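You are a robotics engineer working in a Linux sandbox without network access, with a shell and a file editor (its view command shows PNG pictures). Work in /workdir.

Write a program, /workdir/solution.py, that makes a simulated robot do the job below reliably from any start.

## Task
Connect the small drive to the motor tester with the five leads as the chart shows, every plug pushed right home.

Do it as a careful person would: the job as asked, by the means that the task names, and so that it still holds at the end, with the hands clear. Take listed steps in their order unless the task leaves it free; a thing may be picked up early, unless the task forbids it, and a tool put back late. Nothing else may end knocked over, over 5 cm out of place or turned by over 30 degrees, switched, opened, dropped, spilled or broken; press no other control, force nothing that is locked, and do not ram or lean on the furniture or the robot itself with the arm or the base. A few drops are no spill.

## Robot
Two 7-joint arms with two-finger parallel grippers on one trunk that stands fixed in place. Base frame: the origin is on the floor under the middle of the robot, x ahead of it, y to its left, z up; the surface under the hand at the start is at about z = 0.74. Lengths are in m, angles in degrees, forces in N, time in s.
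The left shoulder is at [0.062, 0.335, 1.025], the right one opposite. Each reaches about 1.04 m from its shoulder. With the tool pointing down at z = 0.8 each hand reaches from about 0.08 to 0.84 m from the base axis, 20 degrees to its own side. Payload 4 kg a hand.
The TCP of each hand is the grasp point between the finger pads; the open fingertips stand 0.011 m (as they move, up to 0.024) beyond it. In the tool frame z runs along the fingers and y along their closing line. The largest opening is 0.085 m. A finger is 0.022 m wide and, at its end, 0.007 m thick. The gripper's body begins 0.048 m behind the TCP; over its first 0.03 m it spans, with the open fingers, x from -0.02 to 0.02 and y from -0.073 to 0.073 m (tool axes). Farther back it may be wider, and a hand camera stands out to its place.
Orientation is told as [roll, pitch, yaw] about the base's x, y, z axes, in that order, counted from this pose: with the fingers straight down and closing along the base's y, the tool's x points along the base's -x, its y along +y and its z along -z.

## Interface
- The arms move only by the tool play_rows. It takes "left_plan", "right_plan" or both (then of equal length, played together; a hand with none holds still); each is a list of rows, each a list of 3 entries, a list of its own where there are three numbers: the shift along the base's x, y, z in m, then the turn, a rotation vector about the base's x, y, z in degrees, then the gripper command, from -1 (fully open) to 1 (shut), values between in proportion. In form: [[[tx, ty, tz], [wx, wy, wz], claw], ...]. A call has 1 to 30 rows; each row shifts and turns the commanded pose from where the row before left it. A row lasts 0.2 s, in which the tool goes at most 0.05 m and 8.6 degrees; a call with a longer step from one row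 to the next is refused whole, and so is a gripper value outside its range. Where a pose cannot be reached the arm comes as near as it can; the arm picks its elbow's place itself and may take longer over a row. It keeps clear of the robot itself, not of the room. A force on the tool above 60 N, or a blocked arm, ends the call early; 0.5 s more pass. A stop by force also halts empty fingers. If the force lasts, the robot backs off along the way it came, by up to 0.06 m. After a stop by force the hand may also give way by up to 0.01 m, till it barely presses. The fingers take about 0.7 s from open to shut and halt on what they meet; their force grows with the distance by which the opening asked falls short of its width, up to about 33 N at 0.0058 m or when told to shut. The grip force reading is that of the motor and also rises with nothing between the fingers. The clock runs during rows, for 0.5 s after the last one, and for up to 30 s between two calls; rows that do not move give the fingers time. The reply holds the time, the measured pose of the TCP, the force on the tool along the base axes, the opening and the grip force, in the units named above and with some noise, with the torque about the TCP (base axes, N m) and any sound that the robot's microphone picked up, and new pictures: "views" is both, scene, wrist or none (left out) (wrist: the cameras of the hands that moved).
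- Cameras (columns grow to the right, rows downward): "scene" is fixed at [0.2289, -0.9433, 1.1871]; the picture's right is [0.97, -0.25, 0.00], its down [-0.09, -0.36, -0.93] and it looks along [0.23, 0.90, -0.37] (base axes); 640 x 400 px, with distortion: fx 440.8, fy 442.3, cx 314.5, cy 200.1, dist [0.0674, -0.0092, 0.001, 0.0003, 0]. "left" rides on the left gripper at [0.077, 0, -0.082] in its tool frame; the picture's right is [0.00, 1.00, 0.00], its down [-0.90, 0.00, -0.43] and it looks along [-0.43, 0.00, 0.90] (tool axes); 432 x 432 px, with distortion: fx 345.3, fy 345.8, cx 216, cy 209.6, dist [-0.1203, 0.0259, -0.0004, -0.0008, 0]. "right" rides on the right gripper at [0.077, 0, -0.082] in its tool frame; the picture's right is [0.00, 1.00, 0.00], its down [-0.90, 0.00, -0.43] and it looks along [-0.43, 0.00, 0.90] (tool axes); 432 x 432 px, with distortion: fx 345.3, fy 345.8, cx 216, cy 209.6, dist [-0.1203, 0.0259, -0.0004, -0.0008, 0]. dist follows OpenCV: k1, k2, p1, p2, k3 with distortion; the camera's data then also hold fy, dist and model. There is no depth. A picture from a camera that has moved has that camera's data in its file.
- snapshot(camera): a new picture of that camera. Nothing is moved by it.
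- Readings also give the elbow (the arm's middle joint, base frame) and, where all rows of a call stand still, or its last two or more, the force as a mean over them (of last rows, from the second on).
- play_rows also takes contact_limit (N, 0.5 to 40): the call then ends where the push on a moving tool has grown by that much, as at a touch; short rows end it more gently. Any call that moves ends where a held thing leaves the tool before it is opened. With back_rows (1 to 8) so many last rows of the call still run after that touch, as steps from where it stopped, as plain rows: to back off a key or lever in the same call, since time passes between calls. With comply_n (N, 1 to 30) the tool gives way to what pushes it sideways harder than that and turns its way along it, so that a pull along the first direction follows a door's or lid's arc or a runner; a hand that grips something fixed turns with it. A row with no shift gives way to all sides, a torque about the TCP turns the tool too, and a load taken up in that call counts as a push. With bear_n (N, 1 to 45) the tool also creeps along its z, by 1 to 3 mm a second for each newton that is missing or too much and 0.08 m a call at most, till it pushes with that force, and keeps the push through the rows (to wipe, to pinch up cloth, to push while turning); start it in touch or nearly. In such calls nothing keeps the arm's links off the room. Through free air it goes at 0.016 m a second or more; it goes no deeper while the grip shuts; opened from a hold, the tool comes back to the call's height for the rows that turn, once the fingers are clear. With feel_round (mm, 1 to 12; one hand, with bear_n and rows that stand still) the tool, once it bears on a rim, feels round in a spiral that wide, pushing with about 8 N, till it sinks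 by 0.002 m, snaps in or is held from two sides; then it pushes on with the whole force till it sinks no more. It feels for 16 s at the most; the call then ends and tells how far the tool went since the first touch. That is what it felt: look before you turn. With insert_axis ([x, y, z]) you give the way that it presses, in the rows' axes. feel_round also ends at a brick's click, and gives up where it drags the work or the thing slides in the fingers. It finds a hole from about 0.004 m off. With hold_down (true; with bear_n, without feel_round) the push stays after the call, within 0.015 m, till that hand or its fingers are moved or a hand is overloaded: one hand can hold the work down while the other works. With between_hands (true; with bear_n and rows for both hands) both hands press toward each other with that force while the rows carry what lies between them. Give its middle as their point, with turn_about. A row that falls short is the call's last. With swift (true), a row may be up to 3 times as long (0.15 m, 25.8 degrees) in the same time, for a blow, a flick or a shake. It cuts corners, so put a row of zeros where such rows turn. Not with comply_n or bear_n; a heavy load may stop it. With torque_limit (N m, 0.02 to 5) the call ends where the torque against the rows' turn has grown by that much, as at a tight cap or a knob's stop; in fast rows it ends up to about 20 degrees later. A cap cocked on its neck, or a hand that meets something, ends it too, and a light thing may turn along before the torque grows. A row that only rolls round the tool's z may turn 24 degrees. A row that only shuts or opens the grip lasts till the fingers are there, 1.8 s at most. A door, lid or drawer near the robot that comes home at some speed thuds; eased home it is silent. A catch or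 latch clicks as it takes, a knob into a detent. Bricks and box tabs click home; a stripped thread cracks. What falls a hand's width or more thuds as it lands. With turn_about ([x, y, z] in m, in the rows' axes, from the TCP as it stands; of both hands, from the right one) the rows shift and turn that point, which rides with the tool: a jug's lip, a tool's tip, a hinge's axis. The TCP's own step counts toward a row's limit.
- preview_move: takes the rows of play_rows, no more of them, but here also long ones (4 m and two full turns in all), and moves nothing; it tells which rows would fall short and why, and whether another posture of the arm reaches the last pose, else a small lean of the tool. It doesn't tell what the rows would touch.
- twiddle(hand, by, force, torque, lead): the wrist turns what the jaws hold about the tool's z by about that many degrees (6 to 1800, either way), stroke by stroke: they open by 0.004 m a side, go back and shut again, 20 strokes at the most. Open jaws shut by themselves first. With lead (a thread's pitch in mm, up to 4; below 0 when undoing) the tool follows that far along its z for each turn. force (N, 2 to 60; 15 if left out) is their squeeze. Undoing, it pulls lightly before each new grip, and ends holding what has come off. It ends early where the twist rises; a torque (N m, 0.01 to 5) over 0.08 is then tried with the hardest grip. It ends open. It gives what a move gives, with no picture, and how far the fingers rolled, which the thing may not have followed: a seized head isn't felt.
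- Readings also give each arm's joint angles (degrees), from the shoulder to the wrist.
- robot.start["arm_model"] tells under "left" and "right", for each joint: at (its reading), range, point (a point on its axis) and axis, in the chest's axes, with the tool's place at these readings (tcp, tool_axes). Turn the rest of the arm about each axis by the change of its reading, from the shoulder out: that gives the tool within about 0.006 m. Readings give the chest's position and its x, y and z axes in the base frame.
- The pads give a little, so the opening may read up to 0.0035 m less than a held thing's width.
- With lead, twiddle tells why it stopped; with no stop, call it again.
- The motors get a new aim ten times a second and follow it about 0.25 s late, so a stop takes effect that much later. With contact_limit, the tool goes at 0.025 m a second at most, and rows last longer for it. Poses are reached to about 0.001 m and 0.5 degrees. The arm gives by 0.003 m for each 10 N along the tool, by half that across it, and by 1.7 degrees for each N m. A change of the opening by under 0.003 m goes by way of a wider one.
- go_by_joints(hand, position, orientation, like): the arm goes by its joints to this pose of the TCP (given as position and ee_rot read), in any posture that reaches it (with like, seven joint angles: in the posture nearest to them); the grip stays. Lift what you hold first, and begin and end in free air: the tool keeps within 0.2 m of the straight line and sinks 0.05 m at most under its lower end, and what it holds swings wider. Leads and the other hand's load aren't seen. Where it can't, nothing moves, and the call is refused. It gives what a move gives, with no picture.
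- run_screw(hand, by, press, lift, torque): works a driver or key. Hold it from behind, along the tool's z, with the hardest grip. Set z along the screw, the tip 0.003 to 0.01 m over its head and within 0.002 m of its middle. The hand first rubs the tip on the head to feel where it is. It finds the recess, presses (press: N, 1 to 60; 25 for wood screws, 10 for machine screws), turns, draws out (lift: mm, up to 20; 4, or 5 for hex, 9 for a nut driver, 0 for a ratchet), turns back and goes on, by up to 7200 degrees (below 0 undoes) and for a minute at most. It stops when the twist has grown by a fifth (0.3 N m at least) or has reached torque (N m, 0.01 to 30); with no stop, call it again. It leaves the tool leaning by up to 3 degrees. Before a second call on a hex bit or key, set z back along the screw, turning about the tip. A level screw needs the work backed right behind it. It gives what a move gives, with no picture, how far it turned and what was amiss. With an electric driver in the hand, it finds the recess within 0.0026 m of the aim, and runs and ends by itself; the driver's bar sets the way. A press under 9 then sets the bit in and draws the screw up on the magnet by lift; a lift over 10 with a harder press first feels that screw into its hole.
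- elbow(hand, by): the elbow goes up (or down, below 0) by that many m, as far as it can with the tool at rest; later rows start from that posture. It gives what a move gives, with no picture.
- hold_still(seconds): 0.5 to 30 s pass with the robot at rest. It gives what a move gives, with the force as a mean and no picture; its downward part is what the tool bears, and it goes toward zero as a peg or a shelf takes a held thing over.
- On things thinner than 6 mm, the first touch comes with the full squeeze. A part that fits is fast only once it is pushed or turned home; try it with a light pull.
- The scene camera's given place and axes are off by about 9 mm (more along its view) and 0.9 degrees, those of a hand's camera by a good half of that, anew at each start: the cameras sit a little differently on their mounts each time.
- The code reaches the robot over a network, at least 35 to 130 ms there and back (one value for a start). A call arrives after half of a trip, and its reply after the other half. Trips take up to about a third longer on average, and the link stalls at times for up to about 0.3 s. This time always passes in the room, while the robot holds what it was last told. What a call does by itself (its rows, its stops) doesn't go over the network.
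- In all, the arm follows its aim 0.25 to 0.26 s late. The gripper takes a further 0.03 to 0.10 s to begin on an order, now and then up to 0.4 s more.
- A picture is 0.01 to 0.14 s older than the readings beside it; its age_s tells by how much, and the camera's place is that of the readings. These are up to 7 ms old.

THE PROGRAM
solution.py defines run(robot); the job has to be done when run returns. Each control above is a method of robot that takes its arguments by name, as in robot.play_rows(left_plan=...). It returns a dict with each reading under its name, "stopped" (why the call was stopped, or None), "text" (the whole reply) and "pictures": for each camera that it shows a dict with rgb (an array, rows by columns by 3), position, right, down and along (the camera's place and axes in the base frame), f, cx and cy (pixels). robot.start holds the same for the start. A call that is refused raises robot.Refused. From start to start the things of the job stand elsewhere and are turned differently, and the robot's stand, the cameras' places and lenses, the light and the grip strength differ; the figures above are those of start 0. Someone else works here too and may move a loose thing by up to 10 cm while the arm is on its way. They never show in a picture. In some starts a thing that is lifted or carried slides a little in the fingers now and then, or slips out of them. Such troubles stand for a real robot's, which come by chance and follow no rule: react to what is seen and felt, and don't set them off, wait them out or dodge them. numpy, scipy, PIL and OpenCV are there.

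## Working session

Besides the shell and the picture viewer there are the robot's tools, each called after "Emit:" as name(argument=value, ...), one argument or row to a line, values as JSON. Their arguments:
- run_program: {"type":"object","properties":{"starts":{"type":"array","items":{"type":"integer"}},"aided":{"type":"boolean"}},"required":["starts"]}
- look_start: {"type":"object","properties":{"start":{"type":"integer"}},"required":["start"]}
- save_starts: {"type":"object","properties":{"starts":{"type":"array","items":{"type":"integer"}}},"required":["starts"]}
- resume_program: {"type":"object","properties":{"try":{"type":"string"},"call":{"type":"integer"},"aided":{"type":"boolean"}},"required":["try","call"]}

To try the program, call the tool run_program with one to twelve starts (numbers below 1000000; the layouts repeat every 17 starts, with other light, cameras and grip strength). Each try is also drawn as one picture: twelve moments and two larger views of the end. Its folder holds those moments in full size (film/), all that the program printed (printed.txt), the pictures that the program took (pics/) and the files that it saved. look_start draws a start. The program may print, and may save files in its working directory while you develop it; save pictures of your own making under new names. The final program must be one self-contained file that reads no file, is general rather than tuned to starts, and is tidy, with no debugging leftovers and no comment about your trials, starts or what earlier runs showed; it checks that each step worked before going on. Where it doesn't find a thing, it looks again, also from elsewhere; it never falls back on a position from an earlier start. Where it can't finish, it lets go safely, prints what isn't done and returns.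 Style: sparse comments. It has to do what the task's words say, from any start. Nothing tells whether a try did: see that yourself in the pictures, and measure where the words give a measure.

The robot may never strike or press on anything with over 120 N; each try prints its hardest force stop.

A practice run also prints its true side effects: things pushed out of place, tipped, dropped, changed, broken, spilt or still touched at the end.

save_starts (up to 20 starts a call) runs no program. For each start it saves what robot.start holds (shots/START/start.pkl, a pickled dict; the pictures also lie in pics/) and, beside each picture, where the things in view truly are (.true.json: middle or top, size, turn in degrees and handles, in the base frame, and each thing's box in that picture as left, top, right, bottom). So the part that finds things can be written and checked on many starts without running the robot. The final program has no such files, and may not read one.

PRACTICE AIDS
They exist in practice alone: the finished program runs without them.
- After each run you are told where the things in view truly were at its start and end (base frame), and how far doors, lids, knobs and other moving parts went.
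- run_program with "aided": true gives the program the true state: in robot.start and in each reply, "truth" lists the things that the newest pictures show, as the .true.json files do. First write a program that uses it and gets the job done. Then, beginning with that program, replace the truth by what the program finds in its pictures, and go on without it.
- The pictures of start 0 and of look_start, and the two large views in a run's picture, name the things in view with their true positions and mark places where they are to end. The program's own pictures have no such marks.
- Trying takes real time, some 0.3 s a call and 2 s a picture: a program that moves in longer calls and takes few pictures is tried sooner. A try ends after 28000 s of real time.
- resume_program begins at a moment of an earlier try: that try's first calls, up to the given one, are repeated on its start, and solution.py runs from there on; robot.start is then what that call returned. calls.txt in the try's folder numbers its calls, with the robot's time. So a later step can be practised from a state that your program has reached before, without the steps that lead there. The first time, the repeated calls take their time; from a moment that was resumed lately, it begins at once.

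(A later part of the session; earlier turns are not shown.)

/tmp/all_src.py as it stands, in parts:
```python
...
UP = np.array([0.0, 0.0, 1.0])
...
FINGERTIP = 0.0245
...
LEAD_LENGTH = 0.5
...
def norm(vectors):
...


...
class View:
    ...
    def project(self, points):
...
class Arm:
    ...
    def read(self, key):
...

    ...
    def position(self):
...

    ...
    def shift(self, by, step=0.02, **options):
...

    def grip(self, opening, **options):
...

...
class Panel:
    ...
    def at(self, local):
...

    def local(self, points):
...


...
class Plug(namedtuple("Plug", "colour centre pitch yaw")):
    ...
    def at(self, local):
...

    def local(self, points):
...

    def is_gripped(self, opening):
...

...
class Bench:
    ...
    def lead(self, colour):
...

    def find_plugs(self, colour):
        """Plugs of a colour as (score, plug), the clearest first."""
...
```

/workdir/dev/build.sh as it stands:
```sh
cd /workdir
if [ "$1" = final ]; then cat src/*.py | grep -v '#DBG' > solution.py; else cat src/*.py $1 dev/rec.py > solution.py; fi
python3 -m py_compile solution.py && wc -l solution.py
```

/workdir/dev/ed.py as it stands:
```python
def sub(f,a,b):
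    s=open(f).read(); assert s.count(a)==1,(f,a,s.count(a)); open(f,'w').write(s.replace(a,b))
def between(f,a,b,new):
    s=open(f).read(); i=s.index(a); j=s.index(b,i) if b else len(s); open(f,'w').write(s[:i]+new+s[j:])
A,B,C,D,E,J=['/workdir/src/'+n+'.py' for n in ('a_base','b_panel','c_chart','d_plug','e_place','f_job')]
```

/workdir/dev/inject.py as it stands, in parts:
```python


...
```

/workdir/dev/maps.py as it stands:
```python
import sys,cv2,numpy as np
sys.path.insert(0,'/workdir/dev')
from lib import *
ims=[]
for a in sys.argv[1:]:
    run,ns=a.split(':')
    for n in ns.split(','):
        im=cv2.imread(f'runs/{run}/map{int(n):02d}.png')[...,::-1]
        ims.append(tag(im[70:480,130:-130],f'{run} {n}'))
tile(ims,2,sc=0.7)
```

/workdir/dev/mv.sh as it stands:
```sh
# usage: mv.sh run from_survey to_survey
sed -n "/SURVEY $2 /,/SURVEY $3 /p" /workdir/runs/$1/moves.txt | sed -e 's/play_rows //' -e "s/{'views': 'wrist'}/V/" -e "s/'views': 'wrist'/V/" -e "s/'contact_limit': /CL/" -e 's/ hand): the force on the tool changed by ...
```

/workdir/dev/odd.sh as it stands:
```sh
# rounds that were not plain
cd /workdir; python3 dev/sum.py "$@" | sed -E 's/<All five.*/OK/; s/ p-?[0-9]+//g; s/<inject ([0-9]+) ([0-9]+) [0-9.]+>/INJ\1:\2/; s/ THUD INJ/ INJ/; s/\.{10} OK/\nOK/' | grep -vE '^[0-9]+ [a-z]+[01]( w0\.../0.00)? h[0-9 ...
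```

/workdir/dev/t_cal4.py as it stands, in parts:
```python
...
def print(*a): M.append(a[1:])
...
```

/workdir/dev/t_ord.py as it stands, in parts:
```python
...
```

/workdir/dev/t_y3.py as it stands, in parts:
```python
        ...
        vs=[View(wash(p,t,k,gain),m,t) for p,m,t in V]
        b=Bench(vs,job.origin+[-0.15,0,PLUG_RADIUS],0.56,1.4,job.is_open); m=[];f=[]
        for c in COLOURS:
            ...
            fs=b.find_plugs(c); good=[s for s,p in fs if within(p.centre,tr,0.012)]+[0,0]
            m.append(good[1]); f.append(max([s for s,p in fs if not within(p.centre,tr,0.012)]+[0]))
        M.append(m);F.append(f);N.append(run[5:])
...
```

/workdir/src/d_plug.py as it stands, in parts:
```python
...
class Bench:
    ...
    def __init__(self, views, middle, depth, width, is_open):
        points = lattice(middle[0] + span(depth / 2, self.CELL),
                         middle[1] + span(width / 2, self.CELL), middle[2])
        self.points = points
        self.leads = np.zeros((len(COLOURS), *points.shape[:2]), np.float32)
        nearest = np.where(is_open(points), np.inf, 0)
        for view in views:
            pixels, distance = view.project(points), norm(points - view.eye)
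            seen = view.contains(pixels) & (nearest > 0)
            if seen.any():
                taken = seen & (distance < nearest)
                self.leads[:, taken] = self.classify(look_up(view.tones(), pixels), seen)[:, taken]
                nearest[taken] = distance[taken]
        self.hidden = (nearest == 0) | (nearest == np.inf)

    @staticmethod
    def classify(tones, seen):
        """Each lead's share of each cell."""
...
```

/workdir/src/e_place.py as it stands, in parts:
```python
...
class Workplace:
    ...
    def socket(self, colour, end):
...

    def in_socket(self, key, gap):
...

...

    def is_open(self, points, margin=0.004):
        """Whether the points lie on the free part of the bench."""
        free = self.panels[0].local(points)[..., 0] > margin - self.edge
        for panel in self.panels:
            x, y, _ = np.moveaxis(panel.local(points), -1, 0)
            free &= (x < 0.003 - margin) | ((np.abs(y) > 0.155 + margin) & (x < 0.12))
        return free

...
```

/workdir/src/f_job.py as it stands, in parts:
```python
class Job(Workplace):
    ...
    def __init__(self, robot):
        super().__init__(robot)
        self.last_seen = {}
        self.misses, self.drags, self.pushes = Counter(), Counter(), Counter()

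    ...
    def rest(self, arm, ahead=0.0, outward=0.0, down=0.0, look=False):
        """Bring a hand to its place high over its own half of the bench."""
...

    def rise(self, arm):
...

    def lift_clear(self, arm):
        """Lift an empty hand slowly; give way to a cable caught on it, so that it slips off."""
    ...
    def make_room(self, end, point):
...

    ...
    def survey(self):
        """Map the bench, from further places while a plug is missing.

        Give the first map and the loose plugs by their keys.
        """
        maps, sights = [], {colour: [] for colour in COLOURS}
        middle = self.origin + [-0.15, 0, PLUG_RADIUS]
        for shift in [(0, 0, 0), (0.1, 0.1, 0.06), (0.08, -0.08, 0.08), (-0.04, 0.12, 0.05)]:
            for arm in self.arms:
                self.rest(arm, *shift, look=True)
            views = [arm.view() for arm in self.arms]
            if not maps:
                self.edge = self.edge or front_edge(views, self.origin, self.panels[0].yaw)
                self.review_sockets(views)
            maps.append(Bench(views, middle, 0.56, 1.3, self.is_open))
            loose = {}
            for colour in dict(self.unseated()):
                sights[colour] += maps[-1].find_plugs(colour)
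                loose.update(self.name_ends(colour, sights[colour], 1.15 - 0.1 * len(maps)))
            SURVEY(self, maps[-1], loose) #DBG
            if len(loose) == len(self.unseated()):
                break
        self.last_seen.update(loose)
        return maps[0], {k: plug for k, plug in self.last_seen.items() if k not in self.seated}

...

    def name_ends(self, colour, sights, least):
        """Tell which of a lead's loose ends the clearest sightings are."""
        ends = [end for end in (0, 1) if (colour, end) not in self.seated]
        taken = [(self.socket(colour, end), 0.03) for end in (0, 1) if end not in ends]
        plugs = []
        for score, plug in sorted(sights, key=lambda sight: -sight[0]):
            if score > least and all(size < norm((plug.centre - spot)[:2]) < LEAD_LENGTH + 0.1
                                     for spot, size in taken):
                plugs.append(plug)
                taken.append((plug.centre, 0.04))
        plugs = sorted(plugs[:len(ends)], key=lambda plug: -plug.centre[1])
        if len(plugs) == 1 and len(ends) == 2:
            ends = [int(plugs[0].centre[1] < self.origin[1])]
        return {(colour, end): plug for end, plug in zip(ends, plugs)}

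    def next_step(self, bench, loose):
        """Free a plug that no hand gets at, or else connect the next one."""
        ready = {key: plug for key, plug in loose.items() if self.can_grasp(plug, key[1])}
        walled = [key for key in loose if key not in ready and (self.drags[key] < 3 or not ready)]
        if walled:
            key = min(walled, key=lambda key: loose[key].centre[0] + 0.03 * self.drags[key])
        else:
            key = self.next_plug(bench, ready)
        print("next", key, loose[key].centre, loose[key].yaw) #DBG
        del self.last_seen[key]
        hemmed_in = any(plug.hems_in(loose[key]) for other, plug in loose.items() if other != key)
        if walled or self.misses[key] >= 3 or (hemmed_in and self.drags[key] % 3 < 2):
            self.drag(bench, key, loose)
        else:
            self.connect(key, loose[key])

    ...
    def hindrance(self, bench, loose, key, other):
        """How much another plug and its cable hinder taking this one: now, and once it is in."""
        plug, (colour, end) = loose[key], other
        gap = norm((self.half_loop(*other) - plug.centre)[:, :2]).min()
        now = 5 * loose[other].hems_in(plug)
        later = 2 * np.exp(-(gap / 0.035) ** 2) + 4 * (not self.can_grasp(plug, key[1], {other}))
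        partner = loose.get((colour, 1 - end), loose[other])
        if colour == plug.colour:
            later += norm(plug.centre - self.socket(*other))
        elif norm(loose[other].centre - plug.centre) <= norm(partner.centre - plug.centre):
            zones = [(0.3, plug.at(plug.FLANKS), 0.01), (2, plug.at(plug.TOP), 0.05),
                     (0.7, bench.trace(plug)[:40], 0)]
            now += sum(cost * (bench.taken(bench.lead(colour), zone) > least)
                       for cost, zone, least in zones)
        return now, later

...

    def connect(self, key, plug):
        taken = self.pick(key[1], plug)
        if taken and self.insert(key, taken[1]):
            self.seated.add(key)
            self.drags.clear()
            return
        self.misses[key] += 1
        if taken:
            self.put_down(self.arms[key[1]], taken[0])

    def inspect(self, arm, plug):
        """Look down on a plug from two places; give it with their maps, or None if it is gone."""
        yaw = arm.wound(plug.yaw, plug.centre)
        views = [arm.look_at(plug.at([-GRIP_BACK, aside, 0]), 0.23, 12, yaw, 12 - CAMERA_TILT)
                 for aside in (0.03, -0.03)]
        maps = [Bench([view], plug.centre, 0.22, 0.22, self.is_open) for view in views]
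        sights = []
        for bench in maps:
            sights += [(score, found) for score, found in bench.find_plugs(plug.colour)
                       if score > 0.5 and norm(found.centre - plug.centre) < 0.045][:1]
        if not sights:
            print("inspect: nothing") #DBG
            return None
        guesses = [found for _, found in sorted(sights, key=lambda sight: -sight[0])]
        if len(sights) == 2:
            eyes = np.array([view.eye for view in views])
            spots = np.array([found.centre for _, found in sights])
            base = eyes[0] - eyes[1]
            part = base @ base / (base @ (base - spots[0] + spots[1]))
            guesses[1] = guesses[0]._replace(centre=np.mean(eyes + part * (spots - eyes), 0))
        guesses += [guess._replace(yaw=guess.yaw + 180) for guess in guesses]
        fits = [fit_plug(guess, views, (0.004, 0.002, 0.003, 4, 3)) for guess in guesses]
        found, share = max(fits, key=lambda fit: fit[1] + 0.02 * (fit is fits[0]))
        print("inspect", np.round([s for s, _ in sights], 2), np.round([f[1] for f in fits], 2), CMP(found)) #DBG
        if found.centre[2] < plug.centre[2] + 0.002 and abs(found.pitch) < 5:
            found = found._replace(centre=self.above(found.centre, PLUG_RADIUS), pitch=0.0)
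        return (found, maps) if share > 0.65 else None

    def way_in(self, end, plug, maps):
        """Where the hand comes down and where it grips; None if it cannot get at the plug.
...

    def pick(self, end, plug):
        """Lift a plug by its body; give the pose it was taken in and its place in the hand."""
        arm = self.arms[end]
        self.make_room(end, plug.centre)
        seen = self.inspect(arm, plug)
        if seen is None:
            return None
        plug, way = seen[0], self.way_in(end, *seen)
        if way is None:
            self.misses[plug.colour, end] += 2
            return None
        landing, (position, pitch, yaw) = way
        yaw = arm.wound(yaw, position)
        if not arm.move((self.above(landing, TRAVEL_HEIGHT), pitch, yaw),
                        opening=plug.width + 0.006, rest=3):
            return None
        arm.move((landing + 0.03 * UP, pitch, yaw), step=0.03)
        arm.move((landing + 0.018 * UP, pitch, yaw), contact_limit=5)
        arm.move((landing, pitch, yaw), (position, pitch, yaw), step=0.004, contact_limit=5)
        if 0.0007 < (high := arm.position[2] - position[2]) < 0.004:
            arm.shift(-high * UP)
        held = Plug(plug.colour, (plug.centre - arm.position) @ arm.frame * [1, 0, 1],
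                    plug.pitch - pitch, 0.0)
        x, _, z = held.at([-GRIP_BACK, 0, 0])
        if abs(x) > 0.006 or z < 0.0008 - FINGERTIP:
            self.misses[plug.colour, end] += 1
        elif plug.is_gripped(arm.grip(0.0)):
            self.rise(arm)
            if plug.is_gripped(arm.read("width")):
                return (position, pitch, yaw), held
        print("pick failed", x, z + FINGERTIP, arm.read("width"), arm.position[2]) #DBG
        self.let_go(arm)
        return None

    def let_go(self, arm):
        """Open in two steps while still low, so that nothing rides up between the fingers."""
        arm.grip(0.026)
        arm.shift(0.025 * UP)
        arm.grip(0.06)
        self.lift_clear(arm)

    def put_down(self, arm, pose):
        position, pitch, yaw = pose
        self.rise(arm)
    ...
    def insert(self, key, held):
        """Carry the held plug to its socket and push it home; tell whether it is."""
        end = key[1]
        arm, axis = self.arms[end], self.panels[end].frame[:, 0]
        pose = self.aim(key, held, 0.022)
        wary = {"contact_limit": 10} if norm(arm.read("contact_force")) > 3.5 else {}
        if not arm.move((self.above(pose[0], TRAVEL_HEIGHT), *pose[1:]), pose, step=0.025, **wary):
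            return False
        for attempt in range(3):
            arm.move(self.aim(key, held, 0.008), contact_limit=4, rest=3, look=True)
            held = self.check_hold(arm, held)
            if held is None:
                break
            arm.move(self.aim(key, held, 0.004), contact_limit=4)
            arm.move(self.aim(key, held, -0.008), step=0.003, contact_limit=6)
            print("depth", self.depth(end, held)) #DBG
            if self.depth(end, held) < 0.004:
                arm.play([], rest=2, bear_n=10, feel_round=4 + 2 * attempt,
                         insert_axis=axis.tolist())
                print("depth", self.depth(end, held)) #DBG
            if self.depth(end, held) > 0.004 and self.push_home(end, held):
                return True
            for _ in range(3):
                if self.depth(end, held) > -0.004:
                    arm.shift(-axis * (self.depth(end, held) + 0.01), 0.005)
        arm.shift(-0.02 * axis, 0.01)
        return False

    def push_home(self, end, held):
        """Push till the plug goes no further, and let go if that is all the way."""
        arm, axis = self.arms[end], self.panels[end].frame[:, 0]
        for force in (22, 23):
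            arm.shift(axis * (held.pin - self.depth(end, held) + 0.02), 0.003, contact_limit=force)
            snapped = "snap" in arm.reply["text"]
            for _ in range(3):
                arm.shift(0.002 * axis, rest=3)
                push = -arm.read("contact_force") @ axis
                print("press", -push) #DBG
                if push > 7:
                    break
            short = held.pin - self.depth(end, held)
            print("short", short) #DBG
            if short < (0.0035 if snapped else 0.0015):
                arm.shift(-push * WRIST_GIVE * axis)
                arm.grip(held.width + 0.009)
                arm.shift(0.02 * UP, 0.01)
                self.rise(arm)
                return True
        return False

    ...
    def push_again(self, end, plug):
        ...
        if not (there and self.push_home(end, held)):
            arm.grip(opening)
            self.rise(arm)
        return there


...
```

View /tmp/a.png

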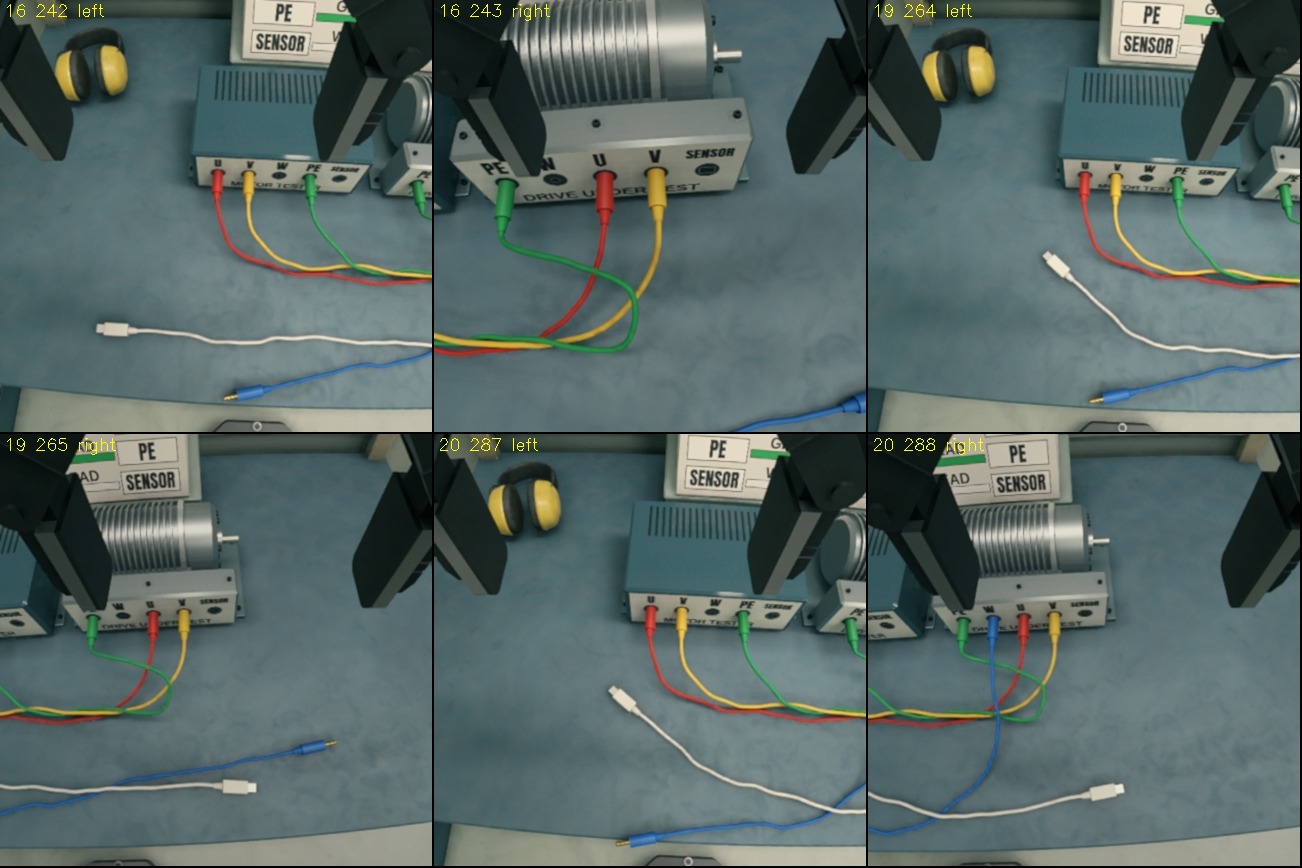

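```bash
cd /workdir && rm -rf src_v5 && cp -r src src_v5 && cat > /tmp/e5.py <<'EOF'
exec(open('/workdir/dev/ed.py').read())
# edge
sub(E,'''    def is_open(self, points, margin=0.004):
        """Whether the points lie on the free part of the bench."""
        free = self.panels[0].local(points)[..., 0] > margin - self.edge
''','''    def is_open(self, points, margin=0.004, overhang=0.0):
        """Whether the points lie on the free part of the bench."""
        free = self.panels[0].local(points)[..., 0] > margin - self.edge - overhang
''')
sub(D,'nearest = np.where(is_open(points), np.inf, 0)','nearest = np.where(is_open(points, overhang=0.014), np.inf, 0)')
sub(D,'''        self.hidden = (nearest == 0) | (nearest == np.inf)
''','''        self.hidden = (nearest == 0) | (nearest == np.inf)
        # Past the bench's edge a pale floor would count as white.
        self.lead("white")[~is_open(points)] = 0
''')
sub(J,'''            later += norm(plug.centre - self.socket(*other))
''','''            pushed_off = not self.is_open(plug.at([0.1, 0, 0]), 0.04)
            later += norm(plug.centre - self.socket(*other)) + pushed_off
''')
# seated plug taken for a loose one
sub(J,'''                sights[colour] += maps[-1].find_plugs(colour)
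''','''                sights[colour] += [(score, plug) for score, plug in maps[-1].find_plugs(colour)
                                   if self.may_be_loose(plug, views)]
''')
between(J,'    def name_ends(','        plugs = sorted(plugs[:len(ends)]','''    def may_be_loose(self, plug, views):
        """Whether a sighting is neither its lead's end in a socket nor too far from that."""
        spots = [self.in_socket(key, 0).centre for key in self.seated if key[0] == plug.colour]
        return all(norm(view.project(plug.centre) - view.project(spot)) > 16
                   and norm(plug.centre - spot) < LEAD_LENGTH + 0.1
                   for spot in spots for view in views)

    def name_ends(self, colour, sights, least):
        """Tell which of a lead's loose ends the clearest sightings are."""
        ends, plugs = [end for end in (0, 1) if (colour, end) not in self.seated], []
        for score, plug in sorted(sights, key=lambda sight: -sight[0]):
            if score > least and all(0.04 < norm(plug.centre - other.centre) < LEAD_LENGTH + 0.1
                                     for other in plugs):
                plugs.append(plug)
''')
# slow lift after release
sub(J,'''                arm.shift(0.02 * UP, 0.01)
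                self.rise(arm)
                return True''','''                arm.shift(0.02 * UP, 0.01)
                self.lift_clear(arm)
                return True''')
sub(J,'''            arm.grip(opening)
            self.rise(arm)
        return there''','''            arm.grip(opening)
            self.lift_clear(arm)
        return there''')
# two hands
sub(J,'self.connect(key, loose[key])','self.connect(key, ready)')
between(J,'    def connect(','    def inspect(','''    def connect(self, key, loose):
        """Plug in one end of a lead, and the other too if that has to be held meanwhile."""
        partner, first = (key[0], 1 - key[1]), self.take(key, loose[key])
        if not (first and self.lift(key, first[1])):
            return
        second = partner in loose and self.may_roll(key, loose[partner])
        second = second and self.take(partner, self.last_seen.pop(partner))
        print("both", bool(second)) if key[0] == "white" and partner in loose else 0 #DBG
        if not second:
            self.rest(self.arms[partner[1]])
        self.deliver(key, *first)
        self.rest(self.arms[key[1]])
        if second and self.lift(partner, second[1]):
            self.deliver(partner, *second)

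    def may_roll(self, key, partner):
        """Whether the other hand should hold the lead's other plug.

        A slack cable coils, and its twist would roll a flat plug onto its edge.
        """
        offset = self.socket(*key) - partner.centre
        apart = self.arms[key[1]].side * offset[1] > 0.15 and norm(offset) > 0.22
        return partner.colour == "white" and apart and norm(offset) < LEAD_LENGTH - 0.08

    def deliver(self, key, pose, held):
        if self.insert(key, held):
            self.seated.add(key)
            self.drags.clear()
        else:
            self.put_down(self.arms[key[1]], pose)

''')
between(J,'    def pick(','        landing, (position, pitch, yaw) = way','''    def take(self, key, plug):
        """Grip a plug by its body; give the hand's pose and the plug's place in the hand."""
        arm = self.arms[key[1]]
        self.misses[key] += 1
        self.make_room(key[1], plug.centre)
        seen = self.inspect(arm, plug)
        if seen is None:
            return None
        plug, way = seen[0], self.way_in(key[1], *seen)
        if way is None:
            self.misses[key] += 2
            return None
''')
between(J,'        if abs(x) > 0.006 or z <','    def let_go(','''        if abs(x) > 0.006 or z < 0.0008 - FINGERTIP:
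            self.misses[key] += 1
        elif plug.is_gripped(arm.grip(0.0)):
            return (position, pitch, yaw), held
        print("pick failed", x, z + FINGERTIP, arm.read("width"), arm.position[2]) #DBG
        self.let_go(arm)
        return None

    def lift(self, key, held):
        """Lift a gripped plug; tell whether it came along."""
        arm = self.arms[key[1]]
        self.rise(arm)
        if held.is_gripped(arm.read("width")):
            return True
        print("lift failed", arm.read("width")) #DBG
        self.let_go(arm)
        return False

''')
EOF
python3 /tmp/e5.py; sed -i 's/self\.misses/self.tries/g' src/f_job.py; grep -n "tries" src/f_job.py; sed -n '/def rest/,/def rise/p' src/f_job.py
```

```text
7:        self.tries, self.drags, self.pushes = Counter(), Counter(), Counter()
154:        if walled or self.tries[key] >= 3 or (hemmed_in and self.drags[key] % 3 < 2):
164:            costs[key, other] += now + 0.15 * self.tries[key] + 0.25 * max(self.drags[key] - 3, 0)
199:        self.tries[key] = 0
297:        self.tries[key] += 1
304:            self.tries[key] += 2
320:            self.tries[key] += 1
    def rest(self, arm, ahead=0.0, outward=0.0, down=0.0, look=False):
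        """Bring a hand to its place high over its own half of the bench."""
        place = self.origin + [ahead - 0.19, arm.side * (0.24 + outward), 0.41 - down]
        if norm(arm.position - place) > 0.01:
            arm.move((place, 3, arm.side * 3), opening=FULL_OPENING, step=0.049, rest=3 * look)
            arm.relax()

    def rise(self, arm):
```

```bash
cd /workdir && cat > /tmp/e6.py <<'EOF'
exec(open('/workdir/dev/ed.py').read())
between(J,'    def connect(','    def may_roll(','''    def connect(self, key, loose):
        """Plug in one end of a lead, and the other too if that has to be held meanwhile."""
        partner, second = (key[0], 1 - key[1]), None
        arm, other = self.arms[key[1]], self.arms[partner[1]]
        first = self.take(key, loose[key])
        if not (first and self.lift(arm, first[1])):
            return
        if partner in loose and self.may_roll(key, loose[partner]):
            second = self.take(partner, self.last_seen.pop(partner))
            print("both", bool(second)) #DBG
            if not second:
                self.rest(other)
        self.deliver(key, *first)
        if second:
            self.rest(arm)
            if key not in self.seated:
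                self.let_go(other)
            elif self.lift(other, second[1]):
                self.deliver(partner, *second)

''')
sub(J,'''    def lift(self, key, held):
        """Lift a gripped plug; tell whether it came along."""
        arm = self.arms[key[1]]
''','''    def lift(self, arm, held):
        """Lift a gripped plug; tell whether it came along."""
''')
sub(J,'''        wary = {"contact_limit": 10} if norm(arm.read("contact_force")) > 3.5 else {}
''','''        tethered = norm(arm.read("contact_force")) > 3.5 or self.arms[1 - end].opening == 0
        wary = {"contact_limit": 10} if tethered else {}
''')
EOF
python3 /tmp/e6.py; awk 'length>100 && !/#DBG/ {print FILENAME": "FNR}' src/*.py; sed -i 's/0.56,1.4/0.56,1.3/' dev/t_y3.py; sed -i 's/for k,gain in \[.*\]:/for k,gain in [(0,1)]:/' dev/t_y3.py; python3 dev/t_y3.py; python3 dev/t_ord.py; sh dev/build.sh dev/inject.py
```

```text
0 1 min [1.33 1.4  1.36 1.41 1.35] ['012_start40', '013_start57', '010_start5', '010_start3', '012_start40'] mean [1.49 1.48 1.49 1.45 1.48] false [0.   1.17 1.07 0.84 0.98]
1 10 5 order yellow1 green1 red0 blue1 blue0 2.28
15 9 6 order blue0 green1 green0 red0 red1 white1 2.65
4 10 6 order red1 green0 yellow0 yellow1 white0 white1 1.83
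6 10 6 order red0 yellow0 green1 white1 blue0 blue1 2.43
10 10 9 order yellow0 green0 green1 red0 red1 blue0 blue1 white0 white1 1.85
11 10 10 order yellow1 green1 green0 yellow0 red0 red1 white0 white1 blue0 blue1 3.56
12 10 8 order yellow1 green0 red0 red1 white0 white1 blue1 blue0 2.06
13 10 8 order yellow0 green1 white0 red0 red1 white1 blue0 blue1 2.81
14 10 8 order green1 blue1 white0 red0 red1 yellow0 yellow1 white1 3.29
16 10 9 order yellow0 yellow1 green1 green0 red1 white0 white1 blue1 blue0 3.43
2 10 7 order yellow1 red1 white1 white0 red0 blue1 blue0 2.53
3 10 7 order yellow0 green0 red1 blue0 blue1 white0 white1 2.05
5 10 8 order green0 yellow0 yellow1 red1 white0 white1 blue1 blue0 2.82
7 10 6 order red0 green1 blue1 blue0 white0 white1 2.45
8 10 7 order yellow0 red1 red0 white0 white1 blue0 blue1 1.74
9 10 8 order green1 green0 red0 red1 white0 white1 blue0 blue1 2.12
0 10 9 order green0 red1 red0 yellow0 yellow1 blue0 blue1 white0 white1 2.49
0.561741828918457
1402 solution.py
```

```bash
cd /workdir && sed "s/^            m.append(good\[1\]);/            [print(run,c,round(s,2),(p.centre-job.origin).round(3),p.yaw) for s,p in fs if s>0.8 and not within(p.centre,tr,0.012)]\n            m.append(good[1]);/" dev/t_y3.py > /tmp/t.py && python3 /tmp/t.py | head -30
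```

```text
runs/009_start1 yellow 1.17 [-0.036 -0.207  0.007] 96
runs/009_start1 yellow 1.03 [-0.043 -0.125  0.007] -86
runs/009_start4 yellow 0.83 [-0.129  0.264  0.007] -108
runs/009_start4 green 0.97 [-0.059 -0.144  0.007] 106
runs/009_start4 green 0.9 [-0.034 -0.223  0.007] 88
runs/009_start4 green 0.89 [-0.064 -0.029  0.007] -62
runs/009_start6 yellow 1.0 [-0.052 -0.118  0.007] 86
runs/009_start6 yellow 0.97 [-0.095 -0.027  0.007] -90
runs/009_start6 yellow 0.9 [-0.049 -0.181  0.007] 76
runs/010_start10 yellow 0.92 [-0.039  0.187  0.007] -80
runs/010_start11 yellow 0.82 [-0.08  -0.127  0.007] 90
runs/010_start11 green 0.98 [-0.076 -0.085  0.007] -88
runs/010_start12 yellow 1.05 [0.018 0.332 0.007] -106
runs/010_start12 yellow 0.96 [-0.007  0.17   0.007] 70
runs/010_start13 yellow 0.85 [-0.073 -0.142  0.007] 122
runs/010_start13 yellow 0.84 [-0.137  0.255  0.007] 118
runs/010_start14 yellow 0.85 [-0.114  0.171  0.007] -94
runs/010_start14 green 0.99 [-0.007 -0.045  0.007] -74
runs/010_start16 yellow 0.96 [-0.034  0.169  0.007] 68
runs/010_start3 yellow 0.9 [-0.117  0.063  0.007] -110
runs/010_start3 yellow 0.83 [-0.106  0.128  0.007] 88
runs/010_start3 green 0.91 [-0.106  0.148  0.007] -90
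runs/010_start3 green 0.83 [-0.065 -0.003  0.007] 104
runs/010_start5 yellow 0.99 [-0.11   0.255  0.007] -84
runs/010_start5 yellow 0.97 [-0.118  0.13   0.007] -86
runs/010_start5 yellow 0.88 [-0.115  0.299  0.007] 102
runs/010_start5 green 1.07 [-0.048 -0.096  0.007] 102
runs/010_start5 green 0.99 [-0.088 -0.003  0.007] 90
runs/010_start5 green 0.96 [-0.079 -0.056  0.007] 126
runs/010_start5 blue 0.84 [-0.279 -0.174  0.007] 104
```

Emit:
run_program(
  starts=[123,135,122,82],
  aided=true,
)

```text
start 123: the program ran to its end; ended at 1463 s after 584 calls; force stops 0; side effects: none; picture: runs/022_start123/film.png
truly, at the start (base frame, m): blue lead middle [0.24, 0.005, 0.743]; blue plug middle [0.234, 0.287, 0.747], turned 1.0 degrees; blue plug middle [0.245, -0.277, 0.747], turned -179.0 degrees; white lead middle [0.31, 0.163, 0.743]; white plug middle [0.3, 0.442, 0.747], turned 2.0 degrees; white plug middle [0.32, -0.117, 0.747], turned -178.0 degrees; red lead middle [0.44, -0.051, 0.743]; red plug middle [0.465, 0.229, 0.747], turned -5.0 degrees; red plug middle [0.419, -0.331, 0.747], turned 176.0 degrees; green lead middle [0.449, -0.043, 0.744]; green plug middle [0.403, 0.235, 0.747], turned 7.0 degrees; green plug middle [0.49, -0.321, 0.747], turned -175.0 degrees; yellow lead middle [0.38, 0.09, 0.743]; yellow plug middle [0.389, 0.371, 0.747], turned -2.0 degrees; yellow plug middle [0.371, -0.192, 0.747], turned 178.0 degrees; ear defenders middle [0.765, 0.54, 0.781], turned -78.0 degrees
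truly, at the end (base frame, m): blue lead middle [0.359, 0.074, 0.764]; blue plug middle [0.496, 0.2, 0.796], turned -90.0 degrees; blue plug middle [0.496, -0.055, 0.796], turned -89.0 degrees; white lead middle [0.374, -0.05, 0.76]; white plug middle [0.493, 0.11, 0.796], turned -90.0 degrees; white plug middle [0.473, -0.276, 0.749], turned -143.0 degrees; red lead middle [0.394, 0.084, 0.773]; red plug middle [0.496, 0.29, 0.796], turned 90.0 degrees; red plug middle [0.496, -0.1, 0.796], turned -90.0 degrees; green lead middle [0.363, 0.042, 0.765]; green plug middle [0.496, 0.155, 0.796], turned -90.0 degrees; green plug middle [0.496, -0.01, 0.796], turned -107.0 degrees; yellow lead middle [0.394, 0.056, 0.766]; yellow plug middle [0.496, 0.245, 0.796], turned -90.0 degrees; yellow plug middle [0.496, -0.145, 0.796], turned -90.0 degrees
Not finished: too many attempts failed. Not plugged in: white at the drive.

start 135: the program ran to its end; ended at 919 s after 389 calls; force stops 0; side effects: none; picture: runs/022_start135/film.png
truly, at the start (base frame, m): blue lead middle [0.391, 0.088, 0.743]; blue plug middle [0.439, 0.366, 0.747], turned -10.0 degrees; blue plug middle [0.343, -0.19, 0.747], turned 170.0 degrees; white lead middle [0.484, 0.1, 0.743]; white plug middle [0.492, 0.372, 0.747], turned 15.0 degrees; white plug middle [0.468, -0.17, 0.747], turned -165.0 degrees; red lead middle [0.511, -0.105, 0.743]; red plug middle [0.592, 0.165, 0.747], turned -16.0 degrees; red plug middle [0.448, -0.379, 0.747], turned 173.0 degrees; green lead middle [0.472, -0.049, 0.746]; green plug middle [0.465, 0.232, 0.747], turned -7.0 degrees; green plug middle [0.501, -0.329, 0.747], turned -178.0 degrees; yellow lead middle [0.556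, 0.079, 0.745]; yellow plug middle [0.593, 0.359, 0.747], turned -7.0 degrees; yellow plug middle [0.516, -0.2, 0.747], turned 172.0 degrees
truly, at the end (base frame, m): blue lead middle [0.46, 0.033, 0.766]; blue plug middle [0.596, 0.15, 0.796], turned -90.0 degrees; blue plug middle [0.596, -0.105, 0.796], turned -90.0 degrees; white lead middle [0.468, -0.075, 0.765]; white plug middle [0.593, 0.06, 0.796], turned -90.0 degrees; white plug middle [0.593, -0.239, 0.795], turned -92.0 degrees; red lead middle [0.494, 0.044, 0.763]; red plug middle [0.596, 0.24, 0.796], turned -90.0 degrees; red plug middle [0.595, -0.15, 0.796], turned -90.0 degrees; green lead middle [0.469, -0.025, 0.771]; green plug middle [0.596, 0.105, 0.796], turned -90.0 degrees; green plug middle [0.596, -0.06, 0.796], turned -90.0 degrees; yellow lead middle [0.531, -0.002, 0.774]; yellow plug middle [0.596, 0.195, 0.796], turned 91.0 degrees; yellow plug middle [0.596, -0.195, 0.796], turned 89.0 degrees
All five leads are connected as the chart shows, and every plug is home.

start 122: the program ran to its end; ended at 825 s after 342 calls; force stops 0; side effects: none; picture: runs/022_start122/film.png
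truly, at the start (base frame, m): blue lead middle [0.424, -0.189, 0.743]; blue plug middle [0.387, 0.091, 0.747], turned 8.0 degrees; blue plug middle [0.461, -0.469, 0.747], turned -172.0 degrees; white lead middle [0.434, -0.01, 0.744]; white plug middle [0.433, 0.27, 0.747], turned 1.0 degrees; white plug middle [0.415, -0.288, 0.748], turned 168.0 degrees; red lead middle [0.586, -0.214, 0.743]; red plug middle [0.637, 0.063, 0.747], turned -2.0 degrees; red plug middle [0.529, -0.489, 0.747], turned 170.0 degrees; green lead middle [0.573, 0.006, 0.744]; green plug middle [0.538, 0.284, 0.747], turned 8.0 degrees; green plug middle [0.643, -0.263, 0.747], turned -167.0 degrees; yellow lead middle [0.568, -0.005, 0.744]; yellow plug middle [0.597, 0.274, 0.747], turned -6.0 degrees; yellow plug middle [0.585, -0.283, 0.748], turned -170.0 degrees
truly, at the end (base frame, m): blue lead middle [0.517, -0.109, 0.771]; blue plug middle [0.646, 0.05, 0.796], turned 87.0 degrees; blue plug middle [0.646, -0.205, 0.796], turned -90.0 degrees; white lead middle [0.517, -0.176, 0.766]; white plug middle [0.643, -0.04, 0.796], turned -90.0 degrees; white plug middle [0.643, -0.34, 0.795], turned -91.0 degrees; red lead middle [0.544, -0.049, 0.767]; red plug middle [0.646, 0.14, 0.796], turned -103.0 degrees; red plug middle [0.646, -0.249, 0.796], turned -91.0 degrees; green lead middle [0.515, -0.038, 0.767]; green plug middle [0.646, 0.005, 0.796], turned -90.0 degrees; green plug middle [0.646, -0.16, 0.796], turned -90.0 degrees; yellow lead middle [0.541, -0.102, 0.765]; yellow plug middle [0.646, 0.095, 0.796], turned -89.0 degrees; yellow plug middle [0.646, -0.295, 0.796], turned -90.0 degrees
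All five leads are connected as the chart shows, and every plug is home.

start 82: the program ran to its end; ended at 1244 s after 454 calls; force stops 0; side effects: none; picture: runs/022_start82/film.png
truly, at the start (base frame, m): blue lead middle [0.284, 0.023, 0.743]; blue plug middle [0.27, 0.304, 0.747], turned 3.0 degrees; blue plug middle [0.298, -0.259, 0.747], turned -177.0 degrees; white lead middle [0.424, -0.055, 0.744]; white plug middle [0.469, 0.22, 0.748], turned -15.0 degrees; white plug middle [0.387, -0.332, 0.747], turned 172.0 degrees; red lead middle [0.39, 0.108, 0.743]; red plug middle [0.392, 0.39, 0.747], turned 0.0 degrees; red plug middle [0.388, -0.174, 0.747], turned 180.0 degrees; green lead middle [0.545, -0.117, 0.743]; green plug middle [0.547, 0.165, 0.747], turned -1.0 degrees; green plug middle [0.542, -0.399, 0.747], turned 179.0 degrees; yellow lead middle [0.458, 0.02, 0.743]; yellow plug middle [0.451, 0.301, 0.747], turned -6.0 degrees; yellow plug middle [0.466, -0.261, 0.747], turned -179.0 degrees
truly, at the end (base frame, m): blue lead middle [0.427, -0.007, 0.766]; blue plug middle [0.546, 0.15, 0.796], turned -90.0 degrees; blue plug middle [0.546, -0.105, 0.796], turned -90.0 degrees; white lead middle [0.417, -0.086, 0.747]; white plug middle [0.525, 0.017, 0.747], turned -118.0 degrees; white plug middle [0.504, -0.315, 0.747], turned -141.0 degrees; red lead middle [0.436, 0.037, 0.769]; red plug middle [0.546, 0.24, 0.796], turned -89.0 degrees; red plug middle [0.546, -0.15, 0.796], turned -91.0 degrees; green lead middle [0.424, -0.017, 0.775]; green plug middle [0.546, 0.105, 0.796], turned -109.0 degrees; green plug middle [0.546, -0.06, 0.796], turned -90.0 degrees; yellow lead middle [0.442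, -0.001, 0.764]; yellow plug middle [0.545, 0.195, 0.796], turned -90.0 degrees; yellow plug middle [0.546, -0.195, 0.796], turned -90.0 degrees
Not finished: too many attempts failed. Not plugged in: white at the tester, white at the drive.
```

```bash
cd /workdir && sh dev/odd.sh runs/022* | cut -c1-1100; python3 dev/sum.py runs/022_start82 | sed -n '3,20p' | cut -c1-60 | tr '\n' '|'
```

```text
== runs/022_start122 | 2 red0 DRAG 2.0 | 5 miss  BAD green 1  0.5334 -0.2647  0.7473 red0 w0.13/0.00 INJ4:18 | 9 yellow1 w0.13/0.00 INJ11:15 | 10 yellow1 DRAG 4.3 | 12 green0 h0.71/1.7 d6.9 * s-0.8 REACH | 14 blue0 INJ6:15 | 15 white0 w0.19/0.00 <both True> h0.81/4.2 d6.1 * s0.1 REACH INJ6:16 | 18 blue0 h0.79/2.6 d6.9 * s-1.9......... cw0.7 OK | 
== runs/022_start123 | 7 red0 DRAG 3.0 | 10 miss  BAD green 1  0.5225 -0.3681  0.7472 blue0 w0.07/0.00 h0.73/5.2 d6.2 * s-1.5 | 11 miss  BAD green 1  0.5225 -0.3681  0.7472 blue1 DRAG 0.5 | 12 miss  BAD green 1  0.5235 -0.3711  0.7472 blue1 DRAG 0.7 | 13 miss  BAD green 1  0.5235 -0.3711  0.7472 blue1 DRAG 0.7 | 14 miss  BAD green 1  0.5235 -0.3721  0.7472 blue1 INJ12:14 | 15 miss  BAD green 1  0.5235 -0.3701  0.7472 blue1 w0.15/0.00 h0.78/2.8 d6.6 * s-2.7 | 16 miss  BAD green 1  0.5235 -0.3701  0.7472 red1 h0.86/4.4 d5.8 * s-1.4 | 17 miss  BAD green 1  0.5215 -0.3691  0.7472 red0 DRAG 2.1 | 18 miss  BAD green 1  0.5235 -0.3671  0.7472 red0 DRAG 1.3 | 19 miss  BAD green 1  0.5245 -0.3701  0.7472 green1 INJ12:20. cyinf cginf cbinf cwinf | 20 miss green 1 | 21 miss green 1 | 22 green1 DRAG 1.4. cyinf cginf cbinf cwinf | 23 miss green 1 | 24 miss green 1 | 25 miss  BAD green 1  0.4965 -0.1831  0.7472 blue1 DRAG 1.7. cyinf cginf cbinf cwinf | 26 miss green 1 | 27 miss  BAD green 1  0.4965 -0.1751  0.7472 blue1 DRAG 1.6. cyinf cginf cbinf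 cwinf | 28 miss green 1 | 29 miss  BAD green 1  0.
== runs/022_start135 | 1 red0 DRAG 2.7 | 3 green1 INJ2:5 <lift failed 0.0002> | 4 white0 w0.22/0.00 <both True> h0.66/4.9 d5.9 * s-1.6 h0.65/3.9 d6.2 * s-4.6 | 6 yellow0 INJ10:12 | 7 yellow0 DRAG 2.2 | 8 yellow0 INJ2:5 | 11 miss green 0 | 12 miss green 0 | 14 red1 w0.10/0.00 <pick failed 0.0001 -8.5301e-05 0.0209 0.7716> | 17 green1 INJ4:17 | 20 red1 w0.09/0.00 <pick failed -0.0003 0.0015 0.0031 0.7685> | 21 red1 DRAG 4.6 | 22 red1 h0.62/5.0 d1.2 d8.0 * s0.9..... cr0.6.... OK | 
== runs/022_start82 | 4 green0 DRAG 2.1 | 16 white0 w0.16/0.00 INJ11:13 | 17 white0 DRAG 7.0 | 18 white0 DRAG 8.3 | 19 white0 DRAG 4.7 | 21 white0 DRAG 8.1 | 22 white0 DRAG 3.9 | 23 white0 DRAG 3.8 | 25 white0 DRAG 3.6 | 28 red0 INJ10:14 | 33 white0 DRAG 3.8 | 36 white1 INJ6:11 <Not finished: too many attempts failed. Not plugged in: white at the t> | 

1 blue0 DRAG 0.7|2 blue0 DRAG 0.9|3 blue0 DRAG 0.9|4 green0 DRAG 2.1|5 green1 DRAG 1.0|6 blue1 h0.72/7.1 d7.0 * p5 p9 s-4.7|7 blue0 DRAG 0.7|8 blue0 DRAG 0.9|9 blue0 DRAG 0.9|10 green1 h0.74/5.7 d6.3 * p4 p6 p8 s-4.8|11 blue0 DRAG 0.7|12 green0 DRAG 0.8|13 green0 DRAG 1.9|14 green0 h0.69/3.6 d6.4 * p3 p8 s-2.0|15 blue0 h0.70/3.5 d6.7 * p7 s-5.6|16 white0 w0.16/0.00 <inject 11 13 0.0>|17 white0 DRAG 7.0|18 white0 DRAG 8.3|
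```

```bash
cd /workdir && sed -i 's/im\[70:480,130:-130\]/im[70:470,150:-150]/; s/tile(ims,2,sc=0.7)/tile(ims,3,sc=0.5)/' dev/maps.py && python3 dev/maps.py 022_start82:1,2,3,4,7,12,13,16,17,20,27,35 022_start123:1,4,7,10,11,14,17,19,20,30,45,60; sh dev/mv.sh 022_start82 1 3 170 | grep -v snapshot; python3 dev/sum.py runs/022_start123 | sed -E 's/miss  BAD [a-z]+ [01] +[-0-9. ]+//; s/ h0.*s-?[0-9.]+/ IN/; s/\. cy.*//' | grep -v miss| cut -c1-50 | tr '\n' '|'
```

```text
>>> SURVEY 1 edge 0.316 missing []  
>>> next ('blue', 0) [0.2691 0.3012 0.7471] 90
>>> drag ('blue', 0) [0.2691 0.3012 0.7471] cost 0.7100000059604644 [0.2756 0.2574 0.7688] 10 0.08864002757491775 [ 0.0495 -0.0495  0.    ]
23 60.4 (7)  l [0.2766, 0.2547, 0.8834] [-0.1, 10.3, 0.0] [-0.8, -0.2, -0.4] 0.0 
24 61.8 (2)  l [0.2758, 0.2556, 0.7956] [0.0, 10.0, 0.1] [-0.4, -0.5, -0.3] 0.0 
25 64.8 (5) {CL2.5} l [0.2758, 0.26, 0.7686] [0.1, 9.9, 0.2] [0.2, 0.4, 1.7] 0.0 ['row 11 (left touch']
26 66.8 (5) {'bear_n': 4, CL7} l [0.2948, 0.2404, 0.7684] [0.3, 10.0, 0.1] [-0.9, -0.3, 2.6] 0.0 ['row 5 (left touch']
27 67.6 (2)  l [0.2891, 0.2477, 0.7682] [0.2, 10.0, 0.1] [0.4, -0.9, 2.4] 0.0 
28 79.2 (11) {CL4} l [0.2874, 0.2465, 1.0389] [0.3, 10.0, 0.2] [0.1, 0.1, -0.4] 0.0 
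29 81.0 (3)  l [0.3701, 0.2391, 1.1472] [-0.1, 3.1, 2.8] [0.7, -0.6, 0.0] 0.0853 
>>> SURVEY 2 edge 0.316 missing []  
>>> next ('blue', 0) [0.2901 0.2892 0.7471] 78
>>> drag ('blue', 0) [0.2901 0.2892 0.7471] cost 0.9303495693247938 [0.2802 0.2361 0.7691] 0 0.08864002757491775 [ 0.0495 -0.0495  0.    ]
32 89.8 (6)  l [0.2822, 0.2359, 0.8841] [0.1, 0.2, 0.1] [-0.1, -0.4, 1.2] 0.0 
33 91.3 (3)  l [0.2783, 0.2382, 0.7956] [0.2, -0.2, 0.1] [0.0, 0.2, 0.2] 0.0 
34 94.3 (4) {CL2.5} l [0.2821, 0.2364, 0.7685] [-0.2, 0.0, 0.1] [0.3, 0.1, 2.2] 0.0 ['row 11 (left touch']
35 95.5 (3) {'bear_n': 4, CL7} l [0.2875, 0.2312, 0.7685] [-0.2, 0.0, 0.1] [-0.1, 1.1, 1.0] 0.0 ['row 2 (left touch']
36 96.3 (3)  l [0.2803, 0.2388, 0.7687] [-0.3, 0.0, 0.1] [0.0, -1.1, 2.3] 0.0 
37 107.8 (14) {CL4} l [0.2802, 0.2385, 1.0392] [-0.3, 0.0, 0.2] [-0.4, -0.4, -0.3] 0.0 
38 109.7 (3)  l [0.3717, 0.242, 1.149] [0.1, 3.2, 2.7] [-0.4, 0.6, 0.1] 0.0853 
>>> SURVEY 3 edge 0.316 missing []  
== runs/022_start123||1 blue0 DRAG 1.0|2 blue1 DRAG 1.0|3 blue0 DRAG 1.6|4 blue1 DRAG 0.9|5 blue0 DRAG 1.7|6 blue1 DRAG 1.2|7 red0 DRAG 3.0|8 green1 DRAG 0.5|9 green1 DRAG 1.2|10 blue0 w0.07/0.00 IN|11 blue1 DRAG 0.5|12 blue1 DRAG 0.7|13 blue1 DRAG 0.7|14 blue1 THUD <inject 12 14 0.0001>|15 blue1 w0.15/0.00 IN|16 red1 IN|17 red0 DRAG 2.1|18 red0 DRAG 1.3|19 green1 <inject 12 20 0.0002>|22 green1 DRAG 1.4|25 blue1 DRAG 1.7|27 blue1 DRAG 1.6|29 green1 DRAG 1.0|30 green1 DRAG 1.6|31 red0 IN|32 green1 IN|33 green0 w0.22/0.00 IN|34 yellow0 IN|35 yellow1 IN|36 white0 THUD <lift failed 0.0>|37 white0 <both True> IN h0.72/15.0|38 white1 THUD <inject 9 10 0.0>|39 white1 DRAG 0.7|40 white1 h0.71/10.0|41 white1 THUD LOST <lift failed 0.0>|42 white1 THUD <inject 2 10 0.0> <Not finished: to|[ WARN:0@0.220] global loadsave.cpp:275 findDecoder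 imread_('runs/022_start123/map45.png'): can't open/read file: check file path/integrity
Traceback (most recent call last):
  File "/workdir/dev/maps.py", line 8, in <module>
    im=cv2.imread(f'runs/{run}/map{int(n):02d}.png')[...,::-1]
       ~~~~~~~~~~~~~~~~~~~~~~~~~~~~~~~~~~~~~~~~~~~~~^^^^^^^^^^
TypeError: 'NoneType' object is not subscriptable
```

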